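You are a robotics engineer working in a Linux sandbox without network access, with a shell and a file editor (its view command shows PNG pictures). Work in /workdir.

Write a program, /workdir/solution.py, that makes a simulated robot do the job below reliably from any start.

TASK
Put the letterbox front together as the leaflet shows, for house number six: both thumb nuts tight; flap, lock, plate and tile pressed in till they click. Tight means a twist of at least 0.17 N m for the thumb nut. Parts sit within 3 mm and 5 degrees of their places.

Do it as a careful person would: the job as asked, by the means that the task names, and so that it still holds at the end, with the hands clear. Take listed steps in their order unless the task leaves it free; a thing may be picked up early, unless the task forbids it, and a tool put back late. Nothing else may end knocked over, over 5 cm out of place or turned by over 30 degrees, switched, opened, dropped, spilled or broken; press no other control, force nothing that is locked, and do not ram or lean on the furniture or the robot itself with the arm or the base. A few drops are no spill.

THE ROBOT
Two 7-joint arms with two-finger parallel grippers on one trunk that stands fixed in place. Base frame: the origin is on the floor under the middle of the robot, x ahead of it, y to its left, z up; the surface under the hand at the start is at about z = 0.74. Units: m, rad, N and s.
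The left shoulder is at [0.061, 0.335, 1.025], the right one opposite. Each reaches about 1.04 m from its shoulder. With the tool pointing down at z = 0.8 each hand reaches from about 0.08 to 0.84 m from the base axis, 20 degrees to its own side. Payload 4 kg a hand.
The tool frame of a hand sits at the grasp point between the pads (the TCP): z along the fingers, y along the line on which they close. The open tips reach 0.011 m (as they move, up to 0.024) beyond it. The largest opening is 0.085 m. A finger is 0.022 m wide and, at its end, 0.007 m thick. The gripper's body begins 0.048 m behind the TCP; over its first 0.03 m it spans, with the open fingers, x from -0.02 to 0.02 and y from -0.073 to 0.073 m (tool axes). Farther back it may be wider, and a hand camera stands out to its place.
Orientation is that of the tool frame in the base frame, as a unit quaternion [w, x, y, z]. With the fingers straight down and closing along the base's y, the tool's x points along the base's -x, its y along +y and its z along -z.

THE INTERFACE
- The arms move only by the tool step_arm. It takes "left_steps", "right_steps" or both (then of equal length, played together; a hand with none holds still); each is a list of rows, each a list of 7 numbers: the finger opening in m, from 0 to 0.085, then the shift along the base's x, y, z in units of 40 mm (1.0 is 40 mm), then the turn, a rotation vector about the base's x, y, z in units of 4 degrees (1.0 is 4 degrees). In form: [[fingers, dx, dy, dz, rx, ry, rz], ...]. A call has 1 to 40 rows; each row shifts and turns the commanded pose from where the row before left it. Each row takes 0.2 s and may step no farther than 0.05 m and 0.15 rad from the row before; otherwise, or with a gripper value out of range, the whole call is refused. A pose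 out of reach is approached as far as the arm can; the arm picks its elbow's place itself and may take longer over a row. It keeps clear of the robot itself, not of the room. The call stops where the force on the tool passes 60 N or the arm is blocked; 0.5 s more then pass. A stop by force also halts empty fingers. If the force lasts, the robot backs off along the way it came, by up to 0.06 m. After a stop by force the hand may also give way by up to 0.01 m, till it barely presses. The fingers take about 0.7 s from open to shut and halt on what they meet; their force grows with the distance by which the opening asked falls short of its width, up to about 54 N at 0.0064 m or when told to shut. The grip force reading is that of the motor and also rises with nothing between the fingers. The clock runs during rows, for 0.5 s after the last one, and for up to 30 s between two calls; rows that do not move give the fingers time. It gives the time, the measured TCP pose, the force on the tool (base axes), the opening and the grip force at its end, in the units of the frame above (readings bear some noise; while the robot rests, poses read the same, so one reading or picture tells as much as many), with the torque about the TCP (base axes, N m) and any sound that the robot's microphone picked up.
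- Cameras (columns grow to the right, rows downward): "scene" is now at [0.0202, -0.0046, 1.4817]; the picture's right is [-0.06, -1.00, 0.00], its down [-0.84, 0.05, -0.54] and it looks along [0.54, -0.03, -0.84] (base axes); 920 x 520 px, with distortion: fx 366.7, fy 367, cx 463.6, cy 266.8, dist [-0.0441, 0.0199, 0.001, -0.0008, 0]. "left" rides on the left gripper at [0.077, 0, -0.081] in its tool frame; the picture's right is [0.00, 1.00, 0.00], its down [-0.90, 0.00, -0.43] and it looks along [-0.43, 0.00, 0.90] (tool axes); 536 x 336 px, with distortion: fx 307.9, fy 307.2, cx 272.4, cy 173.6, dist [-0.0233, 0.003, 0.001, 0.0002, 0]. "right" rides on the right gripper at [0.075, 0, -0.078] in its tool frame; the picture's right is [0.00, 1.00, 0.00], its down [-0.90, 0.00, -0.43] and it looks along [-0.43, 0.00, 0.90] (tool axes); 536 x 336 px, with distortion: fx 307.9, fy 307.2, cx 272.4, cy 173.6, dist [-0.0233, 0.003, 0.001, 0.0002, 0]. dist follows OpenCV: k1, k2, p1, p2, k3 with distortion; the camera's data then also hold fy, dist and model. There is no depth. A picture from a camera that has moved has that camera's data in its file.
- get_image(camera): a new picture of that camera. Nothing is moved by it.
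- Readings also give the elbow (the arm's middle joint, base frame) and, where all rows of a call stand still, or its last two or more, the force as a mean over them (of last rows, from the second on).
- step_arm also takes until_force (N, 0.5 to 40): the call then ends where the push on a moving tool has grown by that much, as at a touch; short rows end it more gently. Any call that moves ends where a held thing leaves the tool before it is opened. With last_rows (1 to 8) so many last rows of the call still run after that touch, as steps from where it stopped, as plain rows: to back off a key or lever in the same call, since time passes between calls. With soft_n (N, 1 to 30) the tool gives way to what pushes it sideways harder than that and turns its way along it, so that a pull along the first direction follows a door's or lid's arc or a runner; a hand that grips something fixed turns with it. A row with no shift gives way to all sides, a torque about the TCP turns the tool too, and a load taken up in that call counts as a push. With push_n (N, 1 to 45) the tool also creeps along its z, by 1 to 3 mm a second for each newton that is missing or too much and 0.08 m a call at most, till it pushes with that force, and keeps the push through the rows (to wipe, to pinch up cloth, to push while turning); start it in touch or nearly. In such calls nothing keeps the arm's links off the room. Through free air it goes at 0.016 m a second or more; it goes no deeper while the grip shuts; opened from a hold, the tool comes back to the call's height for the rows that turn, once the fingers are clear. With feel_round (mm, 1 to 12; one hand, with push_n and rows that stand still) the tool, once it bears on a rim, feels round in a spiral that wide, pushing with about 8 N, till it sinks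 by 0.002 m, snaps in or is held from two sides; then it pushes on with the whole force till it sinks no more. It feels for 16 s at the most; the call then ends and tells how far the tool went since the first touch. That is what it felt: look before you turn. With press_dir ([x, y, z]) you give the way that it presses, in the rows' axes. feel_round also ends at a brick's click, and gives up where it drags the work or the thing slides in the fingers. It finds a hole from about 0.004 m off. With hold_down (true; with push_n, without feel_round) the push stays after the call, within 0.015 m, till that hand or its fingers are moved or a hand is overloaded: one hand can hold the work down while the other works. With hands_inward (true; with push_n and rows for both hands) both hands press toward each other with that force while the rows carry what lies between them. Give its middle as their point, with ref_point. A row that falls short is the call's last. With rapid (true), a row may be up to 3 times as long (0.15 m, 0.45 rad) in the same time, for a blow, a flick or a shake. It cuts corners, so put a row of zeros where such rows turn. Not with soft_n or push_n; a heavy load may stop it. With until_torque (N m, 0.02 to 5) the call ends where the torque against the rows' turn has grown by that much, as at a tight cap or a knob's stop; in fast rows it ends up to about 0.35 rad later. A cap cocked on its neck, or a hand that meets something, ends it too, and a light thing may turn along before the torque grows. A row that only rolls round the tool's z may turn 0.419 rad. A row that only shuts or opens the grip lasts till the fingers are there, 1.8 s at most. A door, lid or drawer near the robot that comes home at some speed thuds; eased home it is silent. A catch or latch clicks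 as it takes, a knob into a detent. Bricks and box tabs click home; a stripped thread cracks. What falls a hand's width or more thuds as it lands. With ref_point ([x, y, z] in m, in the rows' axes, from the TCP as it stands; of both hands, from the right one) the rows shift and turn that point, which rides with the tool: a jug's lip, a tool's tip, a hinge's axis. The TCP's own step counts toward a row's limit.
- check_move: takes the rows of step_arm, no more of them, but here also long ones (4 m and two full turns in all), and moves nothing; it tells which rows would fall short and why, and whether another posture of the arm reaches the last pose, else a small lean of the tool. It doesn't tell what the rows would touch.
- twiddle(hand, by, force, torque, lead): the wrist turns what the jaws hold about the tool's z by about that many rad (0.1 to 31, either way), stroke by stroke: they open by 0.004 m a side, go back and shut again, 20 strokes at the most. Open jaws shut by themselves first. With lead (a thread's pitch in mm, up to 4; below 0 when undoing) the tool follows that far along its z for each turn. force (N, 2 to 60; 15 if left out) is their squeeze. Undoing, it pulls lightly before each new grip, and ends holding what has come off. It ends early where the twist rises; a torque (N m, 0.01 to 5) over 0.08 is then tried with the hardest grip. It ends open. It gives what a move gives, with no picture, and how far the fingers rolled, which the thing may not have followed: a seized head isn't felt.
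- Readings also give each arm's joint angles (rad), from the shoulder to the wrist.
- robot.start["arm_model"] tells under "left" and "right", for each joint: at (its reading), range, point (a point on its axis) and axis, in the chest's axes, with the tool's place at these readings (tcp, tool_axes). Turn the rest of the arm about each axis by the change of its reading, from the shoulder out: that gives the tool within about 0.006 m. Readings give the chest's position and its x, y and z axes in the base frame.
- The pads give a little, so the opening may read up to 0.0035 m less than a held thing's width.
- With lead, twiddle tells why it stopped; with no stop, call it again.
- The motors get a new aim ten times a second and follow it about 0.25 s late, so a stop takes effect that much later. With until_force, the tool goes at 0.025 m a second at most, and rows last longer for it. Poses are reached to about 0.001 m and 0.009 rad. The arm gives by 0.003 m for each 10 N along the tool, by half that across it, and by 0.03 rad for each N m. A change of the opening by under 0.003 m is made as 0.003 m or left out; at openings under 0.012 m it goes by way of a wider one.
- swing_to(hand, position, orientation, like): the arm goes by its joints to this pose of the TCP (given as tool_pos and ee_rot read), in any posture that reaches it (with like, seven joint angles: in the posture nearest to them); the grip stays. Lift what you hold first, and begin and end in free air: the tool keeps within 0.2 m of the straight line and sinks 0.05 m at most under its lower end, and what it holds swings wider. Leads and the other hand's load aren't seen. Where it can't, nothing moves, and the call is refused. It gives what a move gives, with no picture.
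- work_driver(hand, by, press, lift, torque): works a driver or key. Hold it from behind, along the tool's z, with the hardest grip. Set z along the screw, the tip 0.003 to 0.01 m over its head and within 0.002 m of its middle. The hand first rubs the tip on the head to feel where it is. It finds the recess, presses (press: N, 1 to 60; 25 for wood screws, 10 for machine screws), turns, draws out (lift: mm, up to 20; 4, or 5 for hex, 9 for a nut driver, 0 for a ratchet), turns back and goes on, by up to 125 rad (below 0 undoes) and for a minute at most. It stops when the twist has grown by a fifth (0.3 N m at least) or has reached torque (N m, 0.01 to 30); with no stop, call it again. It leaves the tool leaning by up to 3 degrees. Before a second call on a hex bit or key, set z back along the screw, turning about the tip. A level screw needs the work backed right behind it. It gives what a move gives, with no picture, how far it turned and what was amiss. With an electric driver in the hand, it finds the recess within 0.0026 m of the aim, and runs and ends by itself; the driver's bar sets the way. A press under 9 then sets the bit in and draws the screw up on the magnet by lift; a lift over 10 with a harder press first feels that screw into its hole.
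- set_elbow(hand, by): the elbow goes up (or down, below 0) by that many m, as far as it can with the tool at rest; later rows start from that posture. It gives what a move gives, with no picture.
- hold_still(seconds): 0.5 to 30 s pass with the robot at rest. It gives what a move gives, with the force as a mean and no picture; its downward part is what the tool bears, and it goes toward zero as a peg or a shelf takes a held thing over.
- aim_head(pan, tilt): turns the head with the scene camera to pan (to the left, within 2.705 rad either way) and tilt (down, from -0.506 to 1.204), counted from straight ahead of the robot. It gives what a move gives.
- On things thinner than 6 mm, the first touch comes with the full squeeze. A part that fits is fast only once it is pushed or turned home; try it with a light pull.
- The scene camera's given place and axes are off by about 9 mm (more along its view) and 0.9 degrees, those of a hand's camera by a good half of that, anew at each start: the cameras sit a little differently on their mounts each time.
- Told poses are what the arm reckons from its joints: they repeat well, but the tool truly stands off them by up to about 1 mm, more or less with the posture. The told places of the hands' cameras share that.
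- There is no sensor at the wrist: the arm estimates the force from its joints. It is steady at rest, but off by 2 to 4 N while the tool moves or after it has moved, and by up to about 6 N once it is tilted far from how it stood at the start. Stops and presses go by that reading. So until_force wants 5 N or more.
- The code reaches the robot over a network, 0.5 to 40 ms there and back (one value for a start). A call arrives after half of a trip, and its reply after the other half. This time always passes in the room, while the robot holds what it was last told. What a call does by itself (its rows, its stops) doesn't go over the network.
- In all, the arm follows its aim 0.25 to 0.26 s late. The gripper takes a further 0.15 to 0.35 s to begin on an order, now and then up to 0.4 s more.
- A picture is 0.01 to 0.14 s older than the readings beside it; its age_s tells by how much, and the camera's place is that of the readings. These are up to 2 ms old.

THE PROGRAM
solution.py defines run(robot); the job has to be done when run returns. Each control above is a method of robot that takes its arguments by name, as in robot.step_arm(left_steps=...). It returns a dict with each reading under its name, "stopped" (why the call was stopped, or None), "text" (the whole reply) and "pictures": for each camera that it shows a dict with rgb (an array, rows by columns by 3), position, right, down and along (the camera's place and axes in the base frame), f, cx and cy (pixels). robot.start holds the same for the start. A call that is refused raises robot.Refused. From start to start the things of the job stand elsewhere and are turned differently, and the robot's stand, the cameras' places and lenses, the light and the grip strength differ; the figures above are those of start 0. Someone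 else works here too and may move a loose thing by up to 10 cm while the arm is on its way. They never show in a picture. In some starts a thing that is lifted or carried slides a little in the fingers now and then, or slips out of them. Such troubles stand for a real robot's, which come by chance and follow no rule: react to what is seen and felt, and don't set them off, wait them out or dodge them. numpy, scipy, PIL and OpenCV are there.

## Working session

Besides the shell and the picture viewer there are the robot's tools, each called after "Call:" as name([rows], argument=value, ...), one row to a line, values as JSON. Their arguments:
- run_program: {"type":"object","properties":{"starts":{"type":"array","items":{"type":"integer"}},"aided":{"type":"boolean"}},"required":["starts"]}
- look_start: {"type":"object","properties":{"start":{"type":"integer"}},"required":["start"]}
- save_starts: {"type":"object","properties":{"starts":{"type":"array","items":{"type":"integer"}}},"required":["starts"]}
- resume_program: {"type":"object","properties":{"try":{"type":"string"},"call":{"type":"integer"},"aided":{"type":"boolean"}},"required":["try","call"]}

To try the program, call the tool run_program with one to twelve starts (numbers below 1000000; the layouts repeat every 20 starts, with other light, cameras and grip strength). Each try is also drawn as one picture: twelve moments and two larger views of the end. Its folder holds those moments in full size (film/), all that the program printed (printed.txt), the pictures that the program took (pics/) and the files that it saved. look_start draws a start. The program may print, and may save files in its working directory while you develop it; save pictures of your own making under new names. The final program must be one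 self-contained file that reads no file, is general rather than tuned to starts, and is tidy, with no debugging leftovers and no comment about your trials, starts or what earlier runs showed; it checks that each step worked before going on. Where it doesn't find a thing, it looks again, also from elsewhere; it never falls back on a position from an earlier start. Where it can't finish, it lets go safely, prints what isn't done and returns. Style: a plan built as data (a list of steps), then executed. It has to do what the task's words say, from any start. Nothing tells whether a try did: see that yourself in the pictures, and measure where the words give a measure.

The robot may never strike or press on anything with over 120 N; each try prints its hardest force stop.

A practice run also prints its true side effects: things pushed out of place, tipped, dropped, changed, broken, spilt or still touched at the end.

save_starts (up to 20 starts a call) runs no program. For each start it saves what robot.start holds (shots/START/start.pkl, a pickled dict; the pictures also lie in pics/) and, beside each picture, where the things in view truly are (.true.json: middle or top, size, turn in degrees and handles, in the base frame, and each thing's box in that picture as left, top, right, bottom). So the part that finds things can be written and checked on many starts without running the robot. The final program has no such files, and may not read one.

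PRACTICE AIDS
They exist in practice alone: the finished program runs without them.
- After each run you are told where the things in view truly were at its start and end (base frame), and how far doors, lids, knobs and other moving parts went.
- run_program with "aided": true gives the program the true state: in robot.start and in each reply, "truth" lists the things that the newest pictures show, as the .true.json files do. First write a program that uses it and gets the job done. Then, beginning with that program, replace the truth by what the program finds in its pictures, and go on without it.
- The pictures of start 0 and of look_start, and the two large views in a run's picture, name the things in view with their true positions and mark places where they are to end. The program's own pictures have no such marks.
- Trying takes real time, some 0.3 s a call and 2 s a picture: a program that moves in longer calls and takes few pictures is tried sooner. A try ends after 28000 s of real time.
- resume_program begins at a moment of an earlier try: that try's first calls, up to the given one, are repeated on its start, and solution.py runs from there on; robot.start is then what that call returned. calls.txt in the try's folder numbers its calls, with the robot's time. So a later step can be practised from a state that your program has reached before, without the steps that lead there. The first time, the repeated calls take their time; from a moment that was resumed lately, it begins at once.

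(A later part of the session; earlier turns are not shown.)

```bash
cd /workdir && cat src/c_vision.py
```

```text
# ---------------------------------------------------------------- pictures and fitting shapes to them

class View:
    """A picture with its camera. `fix` takes the camera's told pose to its true one."""

    def __init__(self, picture, fix=np.eye(4)):
        self.rgb = np.asarray(picture["rgb"], np.float32)
        self.tone = cv2.GaussianBlur(self.rgb * (110 / self.rgb.mean()), (0, 0), 0.6)
        self.told = np.eye(4)
        axes = np.array([picture["right"], picture["down"], picture["along"]]).T
        self.told[:3, :3] = Rotation.from_matrix(axes).as_matrix()
        self.told[:3, 3] = np.array(picture["position"]) * 1000
        self.camera = self.told @ fix
        self.focus = np.array([picture["f"], picture.get("fy", picture["f"])])
        self.middle = np.array([picture["cx"], picture["cy"]])
        self.lens = np.array(picture.get("dist", np.zeros(5)), float)
        self.tool = None
        self.fingers = []

    @cached_property
    def hue(self):
        """This view without light and shade, in which shiny things show their outline."""
        out = copy.copy(self)
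        logs = np.log(cv2.GaussianBlur(self.rgb / self.rgb.mean((0, 1)), (0, 0), 0.7) + 0.1)
        out.tone = (200 * (logs - logs.mean(2, keepdims=True))).astype(np.float32)
        out.__dict__.pop("slopes", None)
        return out

    @cached_property
    def slopes(self):
        """For each pixel the sums over the colours of the squared slopes: xx, 2 xy, yy."""
        x, y = (cv2.Sobel(cv2.GaussianBlur(self.tone, (0, 0), 0.8), cv2.CV_32F, *order) / 8 for order in ((1, 0), (0, 1)))
        return np.dstack([(x * x).sum(2), 2 * (x * y).sum(2), (y * y).sum(2)])

    def pixels(self, local):
        """Where points, given in the camera's frame, show."""
        k1, k2, p1, p2, k3 = self.lens
        depth = np.maximum(local[..., 2], 1.0)
        x, y = np.clip(local[..., 0] / depth, -2, 2), np.clip(local[..., 1] / depth, -2, 2)
        square = x * x + y * y
        gain = 1 + square * (k1 + square * (k2 + square * k3))
        return np.stack([x * gain + 2 * p1 * x * y + p2 * (square + 2 * x * x),
                         y * gain + 2 * p2 * x * y + p1 * (square + 2 * y * y)], -1) * self.focus + self.middle

    def project(self, points):
        return self.pixels(apply(inv(self.camera), points))

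    def inside(self, pixels, margin=4):
        rows, columns = self.rgb.shape[:2]
        return ((pixels >= margin) & (pixels < np.array([columns, rows]) - margin)).all(-1)

    def mask(self, points):
        """The pixels that the hull of some points covers."""
        return hull_mask(self.project(points), self.rgb.shape[:2])

    def plane(self, image, at, half_x, half_y, step):
        """`image` as it lies in the x-y plane of a pose; rows run along y."""
        x, y = np.meshgrid(span(half_x, step), span(half_y, step))
        return sample(image, self.project(apply(at, np.stack([x, y, 0 * x], -1))))


def hull_mask(pixels, size):
    return cv2.fillConvexPoly(np.zeros(size, np.float32), cv2.convexHull(np.round(pixels).astype(np.int32)), 1.0)


def sample(image, pixels, mode=cv2.INTER_LINEAR):
    pixels = pixels.astype(np.float32)
    return cv2.remap(image, pixels[..., 0], pixels[..., 1], mode)


def hidden(eye, points, shape, shrink):
    """Which points a shape hides from an eye, all in the shape's own frame."""
    way = points - eye
    way = np.where(np.abs(way) < 1e-9, 1e-9, way)
    out = np.zeros(len(points), bool)
    for low, high in shape.boxes:
        one, two = (np.array(low) + shrink - eye) / way, (np.array(high) - shrink - eye) / way
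        out |= np.maximum(np.minimum(one, two).max(1), 0) < np.minimum(np.maximum(one, two).min(1), 1)
    for x, y, across, low, high in shape.posts:
        one, two = (low + shrink - eye[2]) / way[:, 2], (high - shrink - eye[2]) / way[:, 2]
        first, last = np.maximum(np.minimum(one, two), 0), np.minimum(np.maximum(one, two), 1)
        to_axis = np.array([x, y]) - eye[:2]
        nearest = np.clip(way[:, :2] @ to_axis / (way[:, :2] ** 2).sum(1), first, last)
        out |= (first < last) & (norm(way[:, :2] * nearest[:, None] - to_axis, axis=1) < across / 2 - shrink)
    return out


def in_picture(view, local, points):
    """The pixels of edge points and the edges' directions there; `local` is the shape's pose in the camera."""
    pixels = view.pixels(apply(local, points[:, :3]))
    return pixels, unit(view.pixels(apply(local, points[:, :3] + 0.2 * points[:, 3:])) - pixels)


def silhouette(view, local, bodies):
    """Edge points round the joint outline of convex bodies."""
    clouds = [view.pixels(apply(local, body)).astype(np.float32) for body in bodies]
    orders = [cv2.convexHull(cloud, returnPoints=False)[:, 0] for cloud in clouds]
    out = []
    for body, cloud, order in zip(bodies, clouds, orders):
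        loop = np.r_[order, order[0]]
        length = np.r_[0, np.cumsum(norm(np.diff(cloud[loop], axis=0), axis=1))]
        before, here, after = (
            np.stack([np.interp(np.linspace(0, length[-1], 48, endpoint=False) + offset, length[:-1], axis,
                                period=max(length[-1], 1e-6)) for axis in body[order].T], 1) for offset in (-1, 0, 1))
        rest = [other[hull] for other, hull in zip(clouds, orders) if other is not cloud]
        free = [all(cv2.pointPolygonTest(hull, tuple(pixel), True) < -1.5 for hull in rest)
                for pixel in view.pixels(apply(local, here))]
        out.append(np.hstack([here, unit(after - before)])[free])
    return np.vstack(out)


def outline(view, shape, at, others=()):
    """The edge points of a shape that a view shows clearly: not hidden, and not close beside another edge."""
    at = at @ shape.own
    eye = apply(inv(at), view.camera[:3, 3])
    edges = list(shape.edges)
    if shape.bodies:
        edges.append(silhouette(view, inv(view.camera) @ at, shape.bodies))
    label = np.concatenate([np.full(len(edge), i) for i, edge in enumerate(edges + shape.faint)])
    points = np.vstack(edges + shape.faint)
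    pixels, way = in_picture(view, inv(view.camera) @ at, points)
    seen = view.inside(pixels) & ~hidden(eye, points[:, :3], shape, 0.15)
    for other, other_at in list(others) + view.fingers:
        into = inv(other_at @ other.own) @ at
        seen &= ~hidden(apply(into, eye), apply(into, points[:, :3]), other, -1.0 if other.edges else 0.0)
    points, pixels, way, label = points[seen], pixels[seen], way[seen], label[seen]
    gap = pixels[None] - pixels[:, None]
    across = np.abs(gap[..., 0] * way[:, None, 1] - gap[..., 1] * way[:, None, 0])
    beside = ((across > 0.6) & (across < 3.0) & (norm(gap, axis=2) < 7) & (np.abs(way @ way.T) > 0.97)
              & (label[None] != label[:, None]))
    points = points[(label < len(edges)) & ~beside.any(1)]
    return np.hstack([apply(shape.own, points[:, :3]), points[:, 3:] @ shape.own[:3, :3].T])


def find_edges(view, local, points, reach):
    """For each edge point the picture's edge within `reach` pixels: its place, its normal, whether there is one."""
    pixels, way = in_picture(view, local, points)
    normal = np.c_[-way[:, 1], way[:, 0]]
    steps = span(reach + 1.5, 0.5)
    across = pixels[:, None] + steps[None, :, None] * normal[:, None]
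    profile = sum(sample(view.tone, across + k * way[:, None], cv2.INTER_CUBIC) for k in (-2, -1, 0, 1, 2)) / 5
    slope = norm(profile[:, 2:] - profile[:, :-2], axis=2)
    before, here, after = slope[:, :-2], slope[:, 1:-1], slope[:, 2:]
    merit = here * ((here > before) & (here >= after)) * np.exp(-0.5 * (steps[2:-2] / reach) ** 2)
    best = np.arange(len(points)), merit.argmax(1)
    bend = np.minimum(before[best] - 2 * here[best] + after[best], -1e-6)
    offset = steps[2:-2][best[1]] + np.clip(0.25 * (before[best] - after[best]) / bend, -0.5, 0.5)
    return pixels + offset[:, None] * normal, normal, merit[best] > 4


def adjust(sights, poses, spread, reaches, start=None):
    """Fits unknowns, each 0 +- its spread, so that edge points fall on the pictures' edges.

    `sights` lists (view, points); `poses(unknowns)` gives each sight's pose in its camera.
    Returns the unknowns and, for each sight, the share of its points that fit.
    """
    spread = np.asarray(spread, float)
    values = np.zeros(len(spread)) if start is None else np.array(start, float)

    def misses(trial):
        return np.concatenate([((view.pixels(apply(local, points[:, :3])) - place) * normal).sum(1)
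                               for (view, points), local, (place, normal, _) in zip(sights, poses(trial), found)])

    for reach in reaches:
        found = [find_edges(view, local, points, reach) for (view, points), local in zip(sights, poses(values))]
        usable = np.concatenate([edge[2] for edge in found])
        miss = misses(values)
        slopes = np.stack([(misses(values + 0.01 * axis) - miss) / 0.01 for axis in np.eye(len(spread))], 1)
        step = np.zeros(len(spread))
        for _ in range(5):
            weight = usable / (1 + ((miss + slopes @ step) / (reach / 4)) ** 2) ** 2
            step = -np.linalg.solve(slopes.T * weight @ slopes + np.diag(spread ** -2.0),
                                    slopes.T @ (weight * miss) + values / spread ** 2)
        values = values + step
    fits = usable & (np.abs(misses(values)) < 0.9)
    return values, [share.mean() for share in np.split(fits, np.cumsum([len(p) for _, p in sights])[:-1])]


def search(view, points, at, radius, turn, heights):
    """Yields the likeliest poses of edge points, with their merits, for `at` shifted, turned and raised so far."""
    step = max(1.0, 2.2 * norm(at[:3, 3] - view.camera[:3, 3]) / view.focus[0])
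    yaws = span(turn, min(5.0, np.degrees(1.5 * step / norm(points[:, :2], axis=1).mean())))
    starts = [pose(at[:3, 3]) @ flat(z=height, yaw=yaw) @ pose(-at[:3, 3]) @ at for yaw in yaws for height in heights]
    shifts = np.array(list(itertools.product(span(radius, step), span(radius, step), [0.0])))
    points, to_camera = points[::max(1, len(points) // 150)], inv(view.camera)
    merits = np.zeros((len(starts), len(shifts)))
    for start, merit in zip(starts, merits):
        way = in_picture(view, to_camera @ start, points)[1]
        pixels = view.pixels(apply(to_camera @ start, points[:, :3]) + (shifts @ to_camera[:3, :3].T)[:, None])
        weights = np.c_[way[:, 1] ** 2, -way[:, 0] * way[:, 1], way[:, 0] ** 2]
        strength = np.sqrt(np.maximum((sample(view.slopes, pixels) * weights).sum(2), 0))
        merit[:] = (strength / (strength + 6)).mean(1)
    for index in np.argsort(-merits.ravel())[:400]:
        yield pose(shifts[index % len(shifts)]) @ starts[index // len(shifts)], merits.flat[index]


def distinct(trials, points, count):
    """The first `count` poses among trials that put the points in clearly different places."""
    out = []
    for at, _ in trials:
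        if all(norm(apply(at, points) - apply(other, points), axis=1).mean() > 3 for other in out):
            out.append(at)
            if len(out) == count:
                break
    return out


def refine(view, shape, at, spread, others=(), reaches=(4, 3, 2, 2)):
    """A shape's pose near `at` and the share of its edges that fit; `spread` is per shift and turn, in its own axes."""
    points = outline(view, shape, at, others)
    if len(points) < 10:
        return at, 0.0
    local = inv(view.camera) @ at
    values, (share,) = adjust([(view, points)], lambda v: [local @ pose(v[:3], v[3:])], spread, reaches)
    return at @ pose(values[:3], values[3:]), share


def locate(view, shape, at, spread, radius, turn=0.0, heights=(0,), others=()):
    """As refine, but for a shape that may lie `radius` and `turn` away from `at`."""
    points = outline(view, shape, at, others)
    if len(points) < 10:
        return at, 0.0
    trials = [at] + distinct(search(view, points, at, radius, turn, heights), points[:, :3], 4)
    return max((refine(view, shape, trial, spread, others) for trial in trials),
               key=lambda result: result[1] - 0.03 * apart(result[0], at)[0] / radius)


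FREE = (4, 4, 4, 1, 1, 2)
LYING = (3, 3, 0.3, 0.05, 0.05, 3)
ASKEW = (3, 3, 3, 5, 5, 3)


def calibrate(views, shape, seen_at):
    """The mounting error of a hand camera, from views of one shape that lies on the table."""
    sights = [(view, outline(view, shape, at)) for view, at in zip(views, seen_at)]
    locals_ = [inv(view.camera) @ at for view, at in zip(views, seen_at)]
    rough = flat(*np.mean([at[:2, 3] for at in seen_at], 0), TABLE, yaw_of(seen_at[0]))
    spread = np.array([5, 5, 12, 0.7, 0.7, 0.7, 20, 20, 0.3, 5])

    def poses(values):
        return [inv(view.told @ pose(values[:3], values[3:6])) @ rough @ flat(*values[6:]) for view in views]

    def misses(values):
        return np.concatenate([(apply(one, points[::8, :3]) - apply(two, points[::8, :3])).ravel()
                               for one, two, (_, points) in zip(poses(values), locals_, sights)])

    values = np.zeros(10)
    for _ in range(3):
        miss = misses(values)
        slopes = np.stack([(misses(values + 0.01 * axis) - miss) / 0.01 for axis in np.eye(10)], 1)
        values -= np.linalg.solve(slopes.T @ slopes / 25 + np.diag(spread ** -2.0),
                                  slopes.T @ miss / 25 + values / spread ** 2)
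    error = np.sqrt(3 * np.mean(misses(values) ** 2))
    return pose(values[:3], values[3:6]), rough @ flat(*values[6:]), error
```

```bash
cd /workdir && cat src/d_finder.py
```

```text
# ---------------------------------------------------------------- finding the parts from afar

AREA = flat(580, 60, TABLE), 460, 620   # the middle and the half sides of what the hands can get at


def ramp(values, start, full):
    return np.clip((values - start) / (full - start), 0, 1).astype(np.float32)


def under(image, mask):
    """For each place of a mask within an image, the image's mean under it."""
    return cv2.matchTemplate(np.float32(image), np.float32(mask / mask.sum()), cv2.TM_CCORR)


def average(image, boxes, yaw, step):
    """For each place in a picture of the table, its mean over the ground that boxes cover, turned about that place."""
    half = max(norm(np.abs(corners).max(0)[:2]) for corners in boxes)
    x, y = np.meshgrid(span(half, step), span(half, step))
    local = apply(flat(yaw=-yaw), np.stack([x, y, 0 * x], -1))[..., :2]
    mask = np.any([((local >= low[:2]) & (local <= high[:2])).all(-1) for low, high in boxes], 0)
    return np.maximum(cv2.filter2D(image, -1, np.float32(mask / mask.sum()), borderType=cv2.BORDER_CONSTANT), 0)


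def fence(length, width, gap, thick=8):
    """Boxes that run round a rectangle at a distance."""
    x, y = (length + thick) / 2 + gap, (width + thick) / 2 + gap
    return [box(i * x, j * y, 2 * x * abs(j) + thick, 2 * y * abs(i) + thick, 0, 0)
            for i, j in ((-1, 0), (1, 0), (0, -1), (0, 1))]


@dataclass
class Patch:
    """How a thing shows from afar: one material on its face, another all round it."""
    material: str
    face: list
    ground: str
    around: list
    height: float
    period: float = 180.0
    least: float = 0.0      # a face that is filled no more than this counts for nothing
    crowded: float = 0.0    # what a side counts for when something else lies right beside it


PATCHES = {
    "frame": Patch("pale", SHAPES["frame"].boxes, "wood", fence(250, 182, 22), 30, 360, 0.5, 0.6),
    "hatch": Patch("pale", [box(0, 0, 208, 96, 0, 0)], "wood", fence(214, 102, 10), 9),
    "panel": Patch("pale", [box(0, 0, 196, 50, 0, 0)], "wood", fence(202, 56, 8), 18),
    "flap": Patch("dark", [box(0, 0, 208, 26, 0, 0)], "wood", fence(214, 30, 6), 6),
    "plate": Patch("blue", [box(0, 0, 48, 24, 0, 0)], "bare", fence(50, 24, 8), 9),
    "tile": Patch("speck", [box(0, 0, 34, 44, 0, 0)], "bare", fence(34, 44, 8), 9),
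    "nut": Patch("speck", [box(0, 0, 20, 20, 0, 0)], "bare", fence(24, 24, 6), 11, 5),
    "lock": Patch("brass", [box(0, 0, 20, 16, 0, 0)], "bare", fence(28, 22, 6), 11),
}


class Overview:
    """A picture of the table from afar, with a map for each material of how surely the pixels show it."""

    def __init__(self, view):
        self.view = view
        red, green, blue = np.moveaxis(np.log(cv2.GaussianBlur(view.rgb, (0, 0), 0.6) + 8), 2, 0)
        traits = np.dstack([(red + green + blue) / 3, red - green, green - blue])
        ahead = view.plane(traits, flat(500, 50, TABLE), 280, 380, 8).reshape(-1, 3)
        ahead = ahead[ahead[:, 0] > 0]
        low, high = np.percentile(ahead[:, 1], (60, 90))
        wood = np.median(ahead[(ahead[:, 1] >= low) & (ahead[:, 1] <= high)], 0)
        light, redness, yellowness = np.moveaxis(traits - wood, 2, 0)
        pallor = -redness - yellowness
        window = int(82.5 * view.focus[0] / (view.camera[2, 3] - TABLE)) | 1
        sheen = cv2.medianBlur(np.uint8(np.clip(pallor, 0, 0.3) * 800), min(window, 151)) / 800
        plain, speck = ramp(pallor, 0.12, 0.28), ramp(pallor - sheen, 0.08, 0.22)
        coloured = ramp(yellowness - redness, 0.1, 0.24)

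        self.maps = {"wood": 1 - np.maximum(plain, coloured), "bare": 1 - np.maximum((plain + speck) / 2, coloured),
                     "pale": plain * ramp(light, -0.05, 0.2), "dark": plain * ramp(light, 0.15, -0.05),
                     "speck": speck, "blue": ramp(pallor, 0.45, 0.7),
                     "brass": np.maximum(ramp(yellowness - np.abs(redness), 0.03, 0.12), 0.6 * speck)}
        self.top = np.uint8((np.abs(redness) < 0.05) & (np.abs(pallor) < 0.1) & (light > -0.3))
        self.news = None

    @cached_property
    def table(self):
        """The pixels that the table's top covers."""
        _, labels, facts, _ = cv2.connectedComponentsWithStats(cv2.morphologyEx(self.top, cv2.MORPH_OPEN, np.ones((5, 5))))
        return hull_mask(np.argwhere((labels > 0) & (facts[labels, cv2.CC_STAT_AREA] > 3000))[:, ::-1], labels.shape)

    def compare(self, earlier):
        """Maps where things show now that an earlier picture from the same place did not show."""
        low, high = cv2.erode(earlier.tone, np.ones((3, 3))), cv2.dilate(earlier.tone, np.ones((3, 3)))
        change = norm(self.view.tone - np.clip(self.view.tone, low, high), axis=2) * self.table
        self.news = cv2.morphologyEx(ramp(change, 6, 16) * np.float32(self.maps["wood"] < 0.7), cv2.MORPH_CLOSE, np.ones((5, 5)))

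    def newness(self, shape, at):
        """How much of a thing would lie where the picture has changed."""
        return sample(self.news, self.view.project(apply(at, cloud(shape)))[None]).mean()

    def changes(self, shape, step=3.0):
        """The places of the changes that are most like a thing in size."""
        middle, half_x, half_y = AREA
        _, _, facts, middles = cv2.connectedComponentsWithStats(np.uint8(self.level(self.news, 26, step) > 0.5))
        misfits = np.abs(np.log(facts[1:, cv2.CC_STAT_AREA] * step ** 2 / np.ptp(cloud(shape)[:, :2], axis=0).prod()))
        return [middle @ flat(*(middles[1 + i] * step - (half_x, half_y)), 26) for i in np.argsort(misfits)[:3]
                if misfits[i] < 3]

    def level(self, image, height, step):
        middle, half_x, half_y = AREA
        return self.view.plane(image, raised(middle, height), half_x, half_y, step)

    def spot(self, name, near=None, step=3.0):
        """The pose on the table, anywhere or near a given one, at which a thing matches best, and how well, up to 1."""
        patch = PATCHES[name]
        reach = 15 + np.abs(patch.around).max() * 1.5
        middle, half_x, half_y = AREA if near is None else (flat(*near[:2, 3], TABLE), reach, reach)
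        face, around = (self.view.plane(self.maps[key], raised(middle, patch.height), half_x, half_y, step)
                        for key in (patch.material, patch.ground))
        x, y = np.meshgrid(span(half_x, step), span(half_y, step))
        best = middle, 0.0
        for yaw in np.arange(0, patch.period, 5):
            sides = np.sort([average(around, [side], yaw, step) for side in patch.around], 0)
            sides[0] += patch.crowded * (1 - sides[0])
            match = ramp(average(face, patch.face, yaw, step), patch.least, 1) * np.sqrt(sides.prod(0))
            _, merit, _, (column, row) = cv2.minMaxLoc(match * (near is None or np.hypot(x, y) < 15))
            if merit > best[1]:
                best = middle @ flat(x[row, column], y[row, column], 0, yaw), merit
        return best

    def blot(self, shape, at):
        """Paints a thing that has been found over with bare table."""
        covered = cv2.dilate(self.view.mask(apply(at, cloud(shape))), np.ones((7, 7))) > 0
        for key, values in self.maps.items():
            values[covered] = key in ("wood", "bare")

    def clutter(self, step=10.0):
        """Points that may lie within the things not painted over, and points beyond the table's edge.

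        The tallest things are leaflets, which lean back.
        """
        middle, half_x, half_y = AREA
        layers = [self.level(self.maps["wood"], height, step) < 0.1 for height in np.arange(0, 280, step)]
        table = self.level(cv2.erode(self.table, np.ones((13, 13))), 0, step) > 0.5
        solid = np.logical_and.accumulate([table & layer for layer in layers])
        layer, row, column = np.nonzero(solid)
        points = apply(middle, np.c_[span(half_x, step)[column], span(half_y, step)[row], layer * step])
        points[:, :2] += unit(points[:, :2]) * (0.45 * step * layer * solid[-1, row, column])[:, None]
        row, column = np.nonzero(~table)
        return np.vstack([points, apply(middle, np.c_[span(half_x, step)[column], span(half_y, step)[row], 0 * row - 12])])
```

```bash
cd /workdir && cat src/e_arm.py src/f_parts.py
```

```text
# ---------------------------------------------------------------- the arms

class Failed(Exception):
    """A step did not work."""


class Link:
    """The robot, its newest readings and the number of clicks that it has heard."""

    def __init__(self, robot):
        self.robot = robot
        self.readings = dict(robot.start)
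        self.clicks = 0

    def call(self, control, **arguments):
        try:
            reply = getattr(self.robot, control)(**arguments)
        except self.robot.Refused as refusal:
            raise Failed(f"{control} was refused: {refusal}") from None
        self.readings.update(reply)
        self.clicks += any(line.startswith("heard") and ("snap" in line or "click" in line)
                           for line in reply["text"].splitlines())
        return reply

    def picture(self, camera):
        return self.call("get_image", camera=camera)["pictures"][camera]


class Arm:
    UPPER, FORE, HAND = 421.0, 314.0, 309.0     # from the shoulder to the elbow, the wrist and the TCP
    EASY = 715.0                                # the elbow keeps some bend with the wrist this far out

    def __init__(self, link, name):
        self.link, self.name = link, name
        self.side = 1 if name == "left" else -1
        self.shoulder = np.array([61.0, 335.0 * self.side, 1025.0])
        self.home = flat(300, 480 * self.side, 1080, -90 * self.side) @ DOWN
        self.opening = min(self.width, 85.0)
        self.mount = inv(self.tool) @ View(link.robot.start["pictures"][name]).told
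        self.fix = None     # the mounting error of its camera
        self.aim = None     # where it was last told to go
        self.load = None

    def reading(self, what):
        return np.array(self.link.readings[f"{self.name}_{what}"], float)

    @property
    def tool(self):
        out = pose(self.reading("tool_pos") * 1000)
        out[:3, :3] = Rotation.from_quat(np.roll(self.reading("ee_rot"), -1)).as_matrix()
        return out

    @property
    def width(self):
        return float(self.reading("width")) * 1000

    def look(self):
        view = View(self.link.picture(self.name), np.eye(4) if self.fix is None else self.fix)
        view.tool = view.told @ inv(self.mount)
        view.fingers = [(finger_shape(self.width), view.tool)]
        return view

    def bearing(self, at):
        return np.degrees(np.arctan2(*(at[:2, 3] - self.shoulder[:2])[::-1]))

    def winding(self, at):
        """How far the last joint is turned from its middle with the tool at a pose."""
        return wrap(twist_of(at) - self.bearing(at) - 180)

    def stretch(self, at):
        return norm(apply(at, (0, 0, -self.HAND)) - self.shoulder)

    def bend(self, at):
        """How far the wrist is bent inward with the tool at a pose and the elbow up; at 0 it flips over."""
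        way = apply(at, (0, 0, -self.HAND)) - self.shoulder
        far = norm(way)
        dip = np.arccos(np.clip((self.FORE ** 2 + far ** 2 - self.UPPER ** 2) / (2 * self.FORE * far), -1, 1))
        return np.degrees(np.arctan2(-at[2, 2], unit(way[:2]) @ at[:2, 2]) - dip + np.arcsin(way[2] / far))

    def eased(self, at, pivot):
        """A pose leant about a point toward the shoulder, just so far that the arm gets there easily."""
        axis = apply(flat(yaw=self.bearing(pose(pivot))), (0, -1, 0))
        for lean in range(0, 45, 2):
            out = pose(pivot, axis * lean) @ pose(-pivot) @ at
            if self.stretch(out) <= self.EASY:
                break
        return out

    def route(self, goals, step=35.0, sweep=8.0):
        """Poses, a row apart, through the goals; the wrist turns the way that keeps it off its stops."""
        here = self.tool
        if self.aim is not None and max(apart(self.aim, here)) > 3:
            here = self.aim
        joint = -self.side * np.degrees(self.reading("joint angles")[6])
        winding = joint + wrap(self.winding(here) - joint)
        poses = [here]
        for goal in goals:
            lean, twist = lean_of(here), twist_of(here)
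            spin = wrap(twist_of(goal) - twist)
            wound = winding + spin - (self.bearing(goal) - self.bearing(here))
            if abs(wound) > (195 if abs(spin) < 45 else 180):
                spin, wound = spin + wrap(wound) - wound, wrap(wound)
            shift, tilt = goal[:3, 3] - here[:3, 3], lean_of(goal) - lean
            count = int(np.ceil(max(norm(shift) / step, (abs(spin) + norm(tilt)) / sweep, 1e-6)))
            poses += [pose(here[:3, 3] + shift * part, lean + tilt * part) @ flat(yaw=twist + spin * part) @ DOWN
                      for part in np.arange(1, count + 1) / count]
            here, winding = goal, wound
        return poses

    def row(self, shift=(0, 0, 0), turn=(0, 0, 0)):
        return [self.opening / 1000, *(float(v) / 40 for v in shift), *(float(v) / 4 for v in turn)]

    def rows(self, poses):
        return [self.row(two[:3, 3] - one[:3, 3], turn_of(two @ inv(one))) for one, two in zip(poses, poses[1:])]

    def reaches(self, *goals):
        rows = self.rows(self.route(goals, 200, 45))
        return "fall short" not in self.link.call("check_move", **{self.name + "_steps": rows})["text"]

    def play(self, rows, **options):
        """Plays rows and tells why they were stopped, if they were."""
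        for first in range(0, len(rows), 40):
            stopped = self.link.call("step_arm", **{self.name + "_steps": rows[first:first + 40]}, **options)["stopped"]
            if stopped:
                self.aim = None
                return stopped
        return None

    def move(self, *goals, step=35.0, **options):
        rows = self.rows(self.route(goals, step)) + [self.row()]
        self.aim = goals[-1]
        return self.play(rows, **options)

    def go(self, *goals, step=35.0):
        stopped = self.move(*goals, step=step)
        if stopped or max(apart(self.tool, goals[-1])) > 10:
            self.aim = None
            raise Failed(f"the {self.name} hand did not get there: {stopped or 'out of reach'}")

    def lift(self, height):
        low = self.tool
        stopped = self.move(raised(low, height), step=15)
        if stopped or self.tool[2, 3] < low[2, 3] + height / 2:
            raise Failed(f"the {self.name} hand did not get clear: {stopped or 'out of reach'}")

    def lower(self, goal):
        """Goes gently to a pose, and tells whether it met something on the way."""
        return bool(self.move(goal, step=3, until_force=6))

    def settle(self, goal, lever=20.0):
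        """Nudges the tool till what lies up to `lever` from it is where it should be."""
        self.aim = None
        for _ in range(3):
            shift, turn = goal[:3, 3] - self.tool[:3, 3], turn_of(goal @ inv(self.tool))
            if norm(shift[:2]) < 0.4 and abs(np.radians(turn[2])) * lever < 0.4 and abs(shift[2]) < 0.8:
                return
            self.play([self.row(0.6 * shift, 0.6 * turn), self.row()])

    def grip(self, opening):
        self.opening = float(np.clip(opening, 0, 85))
        self.play([self.row()])

    def use(self, control, **arguments):
        """Runs one of the robot's own routines with this hand."""
        self.aim = None
        return self.link.call(control, hand=self.name, **arguments)

    def swing(self, at, bend):
        """Goes to a pose by the joints, into the posture with the elbow up and the wrist bent so far inward."""
        like = np.radians([-self.side * self.bearing(at), 17, 0, 86, 0, bend, -self.side * self.winding(at)])
        quaternion = np.roll(Rotation.from_matrix(at[:3, :3]).as_quat(), 1)
        self.use("swing_to", position=(at[:3, 3] / 1000).tolist(), orientation=quaternion.tolist(), like=like.tolist())

    def swing_home(self):
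        """Goes aside into the usual posture; a wrist that is flipped over is first held straight out and flipped back."""
        with suppress(Failed):
            return self.swing(self.home, 75)
        wrist, axis = apply(self.home, (0, 0, -self.HAND)), apply(flat(yaw=self.bearing(self.home)), (0, -1, 0))
        straight = pose(wrist, 65 * axis) @ pose(-wrist) @ self.home
        self.go(self.home, straight)
        with suppress(Failed):
            self.swing(straight, 15)
        self.go(self.home)


# ---------------------------------------------------------------- how the parts are handled

def marks(z, rings=(), paths=()):
    """Points along rings (x, y, diameter) and along paths of x-y pairs, at a height."""
    points = [ring(x, y, across, z, 48)[0][:, :2] for x, y, across in rings]
    points += [np.linspace(one, two, 20) for path in paths for one, two in zip(path, path[1:])]
    return np.insert(np.vstack(points), 2, z, axis=1)


SIX = marks(15, [(0, -7, 15.6)], [[(-8, -6), (-7, 3), (-3, 10.5), (5, 15)]])
MAIL = marks(15, [(2.1, -2.2, 7.4), (12.9, 6.1, 0)],
             [[(-18.7, -6.3), (-18.7, 6.3), (-12.6, -2.2), (-6.5, 6.3), (-6.5, -6.3)],
              [(6.5, 1.5), (6.5, -6.3)], [(12.9, 1.5), (12.9, -6.3)], [(18.9, 6.5), (18.9, -6.3)]])
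LOCK_HEAD = (0, 0, 22.5)
ANY_WAY = tuple(range(0, 360, 30))


@dataclass
class Part:
    width: float                # between the pads, which close along its y
    tips: tuple                 # where the finger tips hold it
    rim: float                  # how high over its seat it meets the rim of its hole
    sunk: float                 # it is in its hole when it stands no higher than this
    sure: float                 # a sighting of it with this merit is beyond doubt
    top: float = 0.0            # where it is pressed
    spins: tuple = (0,)         # the turns that leave it as good as the same
    rest: float = 0.0           # how high over the table it waits
    marks: np.ndarray = None    # points that tell which way round it lies
    ink: float = -1.0           # whether they are lighter or darker than the rest of it


PARTS = {
    "flap": Part(12, (0, 0, 8), rim=8, sunk=5.5, sure=0.72, top=21, spins=(0, 180)),
    "hatch": Part(12.5, (0, 42, 9.5), rim=8, sunk=2.5, sure=0.95, marks=marks(8.7, [(3, -20, k) for k in (2, 8, 14)])),
    "panel": Part(56, (0, 0, 1.5), rim=17, sunk=12, sure=0.95, rest=12, marks=marks(8, [(3, -8, k) for k in (2, 8, 14)])),
    "nut": Part(24.5, (0, 0, 2), rim=9, sunk=7.6, sure=0.7, spins=ANY_WAY),
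    "lock": Part(22.5, (0, 0, 19), rim=16.5, sunk=13, sure=0.7, top=29, spins=ANY_WAY),
    "plate": Part(24, (0, 0, 5), rim=3.5, sunk=2.1, sure=0.8, top=15, marks=MAIL, ink=1.0),
    "tile": Part(44, (0, 0, 5), rim=3.5, sunk=2.1, sure=0.8, top=15, marks=SIX),
}


@dataclass(eq=False)
class Thing:
    """A part where it lies, or, in the hand, where it sits in the tool's frame."""
    kind: str
    at: np.ndarray
    shape: Shape = None     # the way up that it lies; upright if none is given
    askew: bool = False     # it lies on or against something else

    def __post_init__(self):
        self.shape = self.shape or SHAPES[self.kind]

    @property
    def own(self):
        return self.at @ self.shape.own

    @property
    def upright(self):
        return self.shape.own[2, 2] > 0.99

    @property
    def round(self):
        """It looks the same from all sides."""
        return bool(self.shape.bodies) and abs(self.shape.own[2, 2]) > 0.99

    @property
    def long(self):
        return np.ptp(cloud(self.shape)[:, 0]) > 100

    @property
    def marked(self):
        """It has marks, and they face up."""
        return self.upright and PARTS[self.kind].marks is not None

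    @property
    def rest(self):
        """The height of the rest on which it waits, if it does."""
        rest = PARTS[self.kind].rest
        return rest if abs(self.at[2, 3] - TABLE - rest) < 3 and not self.askew else 0.0

    def points(self, step=8.0):
        return apply(self.at, cloud(self.shape, step))

    def clearest(self, view):
        """The view, or its hues, whichever shows it better."""
        return view.hue if self.kind == "lock" or self.kind == "nut" and not self.askew else view

    def likeness(self, view):
        """How well its marks show where they should, up to 1."""
        part = PARTS[self.kind]
        half_x, half_y, z = np.abs(part.marks).max(0) + (3, 3, 0)
        face = np.log(view.plane(view.tone.mean(2), self.own @ flat(z=z), half_x, half_y, 0.5) + 5)
        gaps = cKDTree(part.marks[:, :2]).query(np.stack(np.meshgrid(span(half_x, 0.5), span(half_y, 0.5)), -1))[0]
        face, ink = (unit(values - values.mean()) for values in (face.ravel(), np.exp(-(gaps.ravel() / 2.2) ** 2)))
        return part.ink * face @ ink

    def filling(self, view):
        """How well its colour, brass or dark, fills its outline and ends there, up to 1."""
        pieces = self.shape.bodies + [np.array(list(itertools.product(*zip(*corners)))) for corners in self.shape.boxes]
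        mask = np.uint8(np.max([view.mask(apply(self.own, piece)) for piece in pieces], 0))
        if mask.sum() < 50:
            return 0.0
        near = cv2.distanceTransform(1 - mask, cv2.DIST_L2, 3) < min(18, 0.4 * np.sqrt(mask.sum()))
        colour = view.hue.tone[near] @ (0, 1, -1) if self.kind == "lock" else -view.tone[near][:, 0]
        colour = np.clip(colour, *np.percentile(colour, (25, 80)))
        return unit(colour - colour.mean()) @ unit(mask[near] - mask[near].mean())

    def glimpse(self, view, radius, turn, others=(), share=None):
        """Where a nut shows best within a radius and a turn, and its merit.

        What faces up mirrors the ceiling and the rest the table; off the table the share of its edges that fit counts
        instead. Lying on its side it shows its ribs, and upside down its hole.
        """
        step, half = 0.7, 19
        points = apply(self.shape.own, np.vstack(self.shape.bodies))
        roof = points[points[:, 2] > points[:, 2].max() - 4.7]
        away = np.hypot(*np.meshgrid(span(half, step), span(half, step)))
        mask = cv2.GaussianBlur(hull_mask(roof[:, :2] / step + len(away) // 2, away.shape), (0, 0), 1.5)
        boss, hole = (away > 4) & (away < 7), away < 2
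        pallor = np.float32(view.hue.tone @ (-1, 0, 1))
        pallor -= np.percentile(view.plane(pallor, self.at, radius + half, radius + half, 2), 25)
        for shape, at in others:
            pallor *= 1 - cv2.dilate(view.mask(apply(at, cloud(shape))), np.ones((9, 9)))
        best = self.at, 0.0
        for yaw in span(0 if self.round else turn, 10):
            at = self.at @ flat(yaw=yaw)
            sheen, light = (view.plane(image, at @ flat(z=z), radius + half, radius + half, step) for image, z in
                            ((np.clip(pallor, 8, 45), roof[:, 2].mean()), (view.tone.mean(2), roof[:, 2].max())))
            merits = np.array([[share]]) if share is not None else (
                cv2.matchTemplate(sheen, mask, cv2.TM_CCOEFF_NORMED) * ramp(under(sheen, mask), 9, 18))
            if not self.round:
                across, along = np.square(np.gradient(light))
                merits += 0.6 * (under((across - along) / (across + along + 4), mask) - 0.1)
            elif not self.upright:
                merits += np.clip(np.log(under(light, boss) / under(light, hole)) - 0.35, -0.3, 0.15)
            _, merit, _, place = cv2.minMaxLoc(merits)
            if merit > best[1]:
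                best = at @ flat(*(np.subtract(place, len(merits) // 2) * step)), merit
        return best

    def merit(self, view, share):
        """How well a view shows it, about 1 at best, given the share of its edges that fit."""
        if self.kind in ("lock", "flap"):
            return (share + self.filling(view)) / 2
        if self.kind == "nut":
            return self.glimpse(view, 0, 0, share=share)[1]
        return share * (0.5 + self.likeness(view)) if self.marked else share


@dataclass
class Grip:
    at: np.ndarray      # the tool's pose in the thing's frame
    width: float
    cost: float = 0.0


def pinch(tips, width, yaw=0.0, lean=0.0):
    """The tool's pose with the finger tips at a point; leant, with their lower corners at its height."""
    tips = np.add(tips, (0, 0, 11 * abs(np.sin(np.radians(lean)))))
    return flat(*tips, yaw) @ pose(turn=(0, lean, 0)) @ flat(z=tip_reach(width)) @ DOWN


def pinches(tips, width, yaws, leans=(0,)):
    return [Grip(pinch(tips, width, yaw, lean), width, abs(lean) / 4) for yaw in yaws for lean in leans]


def grips(thing):
    """The ways to take a thing so that it can be fitted; on a rest, the pads cover all of its sides."""
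    part = PARTS[thing.kind]
    if thing.upright:
        tips = np.subtract(part.tips, (0, 0, 0.7 * thing.rest))
        return pinches(tips, part.width, *((ANY_WAY,) if thing.round else ((0, 180), (0, -8, 8, -16, 16))))
    if thing.kind == "lock" and not thing.round:
        head, back = apply(thing.shape.own, LOCK_HEAD), flat(z=tip_reach(part.width) - 4) @ DOWN
        return [Grip(flat(*head, yaw) @ pose(turn=(0, lean, 0)) @ back, part.width, cost)
                for yaw, lean, cost in ((180, 45, 0), (180, 55, 0.3), (180, 35, 0.5), (0, -30, 2))]
    return []


def handles(thing, studs=False):
    """The ways to take a thing so that it can be moved about on the table, by its studs too if it is only to slide."""
    if thing.kind == "frame":
        return pinches((0, 20, 36), PARTS["hatch"].width, (0, 180), (0, -15, 15))
    part, size = PARTS[thing.kind], np.ptp(cloud(thing.shape), axis=0)
    if thing.long:
        aside = 20 if thing.kind == "flap" else 40
        holds = [(np.add(part.tips, (x, 0, 0)), part.width, (0, 180), abs(x) / 10) for x in (0, -aside, aside)]
        holds += [((x, y, low + 2), across, ANY_WAY, 2) for x, y, across, low, _ in thing.shape.posts if studs]
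        return [replace(grip, cost=grip.cost + cost) for tips, width, yaws, cost in holds
                for grip in pinches(tips, width, yaws, (0, -15, 15, -30, 30))]
    x, _, z = apply(thing.shape.own, LOCK_HEAD) if thing.kind == "lock" else (0, 0, size[2] / 2)
    if thing.shape.bodies:
        widths = dict.fromkeys(ANY_WAY if thing.round else (0, 180), part.width)
    else:
        widths = {0: size[1], 90: size[0], 180: size[1], 270: size[0]}
    return [grip for yaw, width in widths.items() for lean in (0, -15, 15, -30, 30, -45, 45, -60, 60)
            for grip in pinches((x, 0, max(2.0, z - 3 - 11 * abs(np.sin(np.radians(lean))))), width, (yaw,), (lean,))]


def rested(shape, at, ground):
    """The pose in which a thing that is let down at a place comes to rest on the table and the `ground` points."""
    half = np.abs(cloud(shape)[:, :2]).max(0)
    under = apply(inv(at), ground)
    under = under[(np.abs(under[:, :2]) < half).all(1)]
    if not len(under):
        return at
    under = np.vstack([under, [(i * half[0], j * half[1], 0) for i in (-1, 1) for j in (-1, 1)]])
    x, y, height = linprog([0, 0, 1], -np.c_[under[:, :2], np.ones(len(under))], -under[:, 2], bounds=(None, None)).x
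    return at @ pose((0, 0, height), unit(np.array([y, -x, 0])) * np.degrees(np.arctan(np.hypot(x, y))))


def keyway(view, lock):
    """By how much the keyway of an upright lock is turned from the y of a pose, and how dark it is."""
    face = np.log(view.plane(view.tone, lock @ flat(z=PARTS["lock"].top), 14, 14, 0.25) + 5).astype(np.float32)
    light, brass = face.mean(2), ramp(face[..., 1] - face[..., 2], 0.1, 0.3)
    depths = np.zeros(180)
    for yaw in range(180):
        left, slot, right = (average(light, [box(x, 0, 1.3, 8, 0, 0)], yaw, 0.25) for x in (-2.4, 0, 2.4))
        depth = (np.minimum(left, right) - slot) * average(brass, fence(4, 10, 0, 2), yaw, 0.25)
        depths[yaw] = depth[24:-24, 24:-24].max()
    weights = np.maximum(depths - 0.75 * depths.max(), 0)
    return np.degrees(np.angle(weights @ np.exp(2j * np.radians(range(180))))) / 2, depths.max()


def hand_balls(opening):
    """The hand and the wrist as balls in the tool's frame: x, y, z, radius."""
    tip, inner = tip_reach(opening), opening / 2
    pairs = [(6, inner + 4, tip - 6, 6), (-6, inner + 4, tip - 6, 6), (0, inner + 8, tip - 22, 12),
             (0, inner + 16, tip - 48, 20), (0, inner + 5, -65, 24), (70, 22, -88, 24), (52, 22, -150, 30)]
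    return np.array([(x, side * y, z, radius) for x, y, z, radius in pairs for side in (-1, 1)]
                    + [(0, 0, z, 46) for z in range(-110, -330, -40)], float)
```

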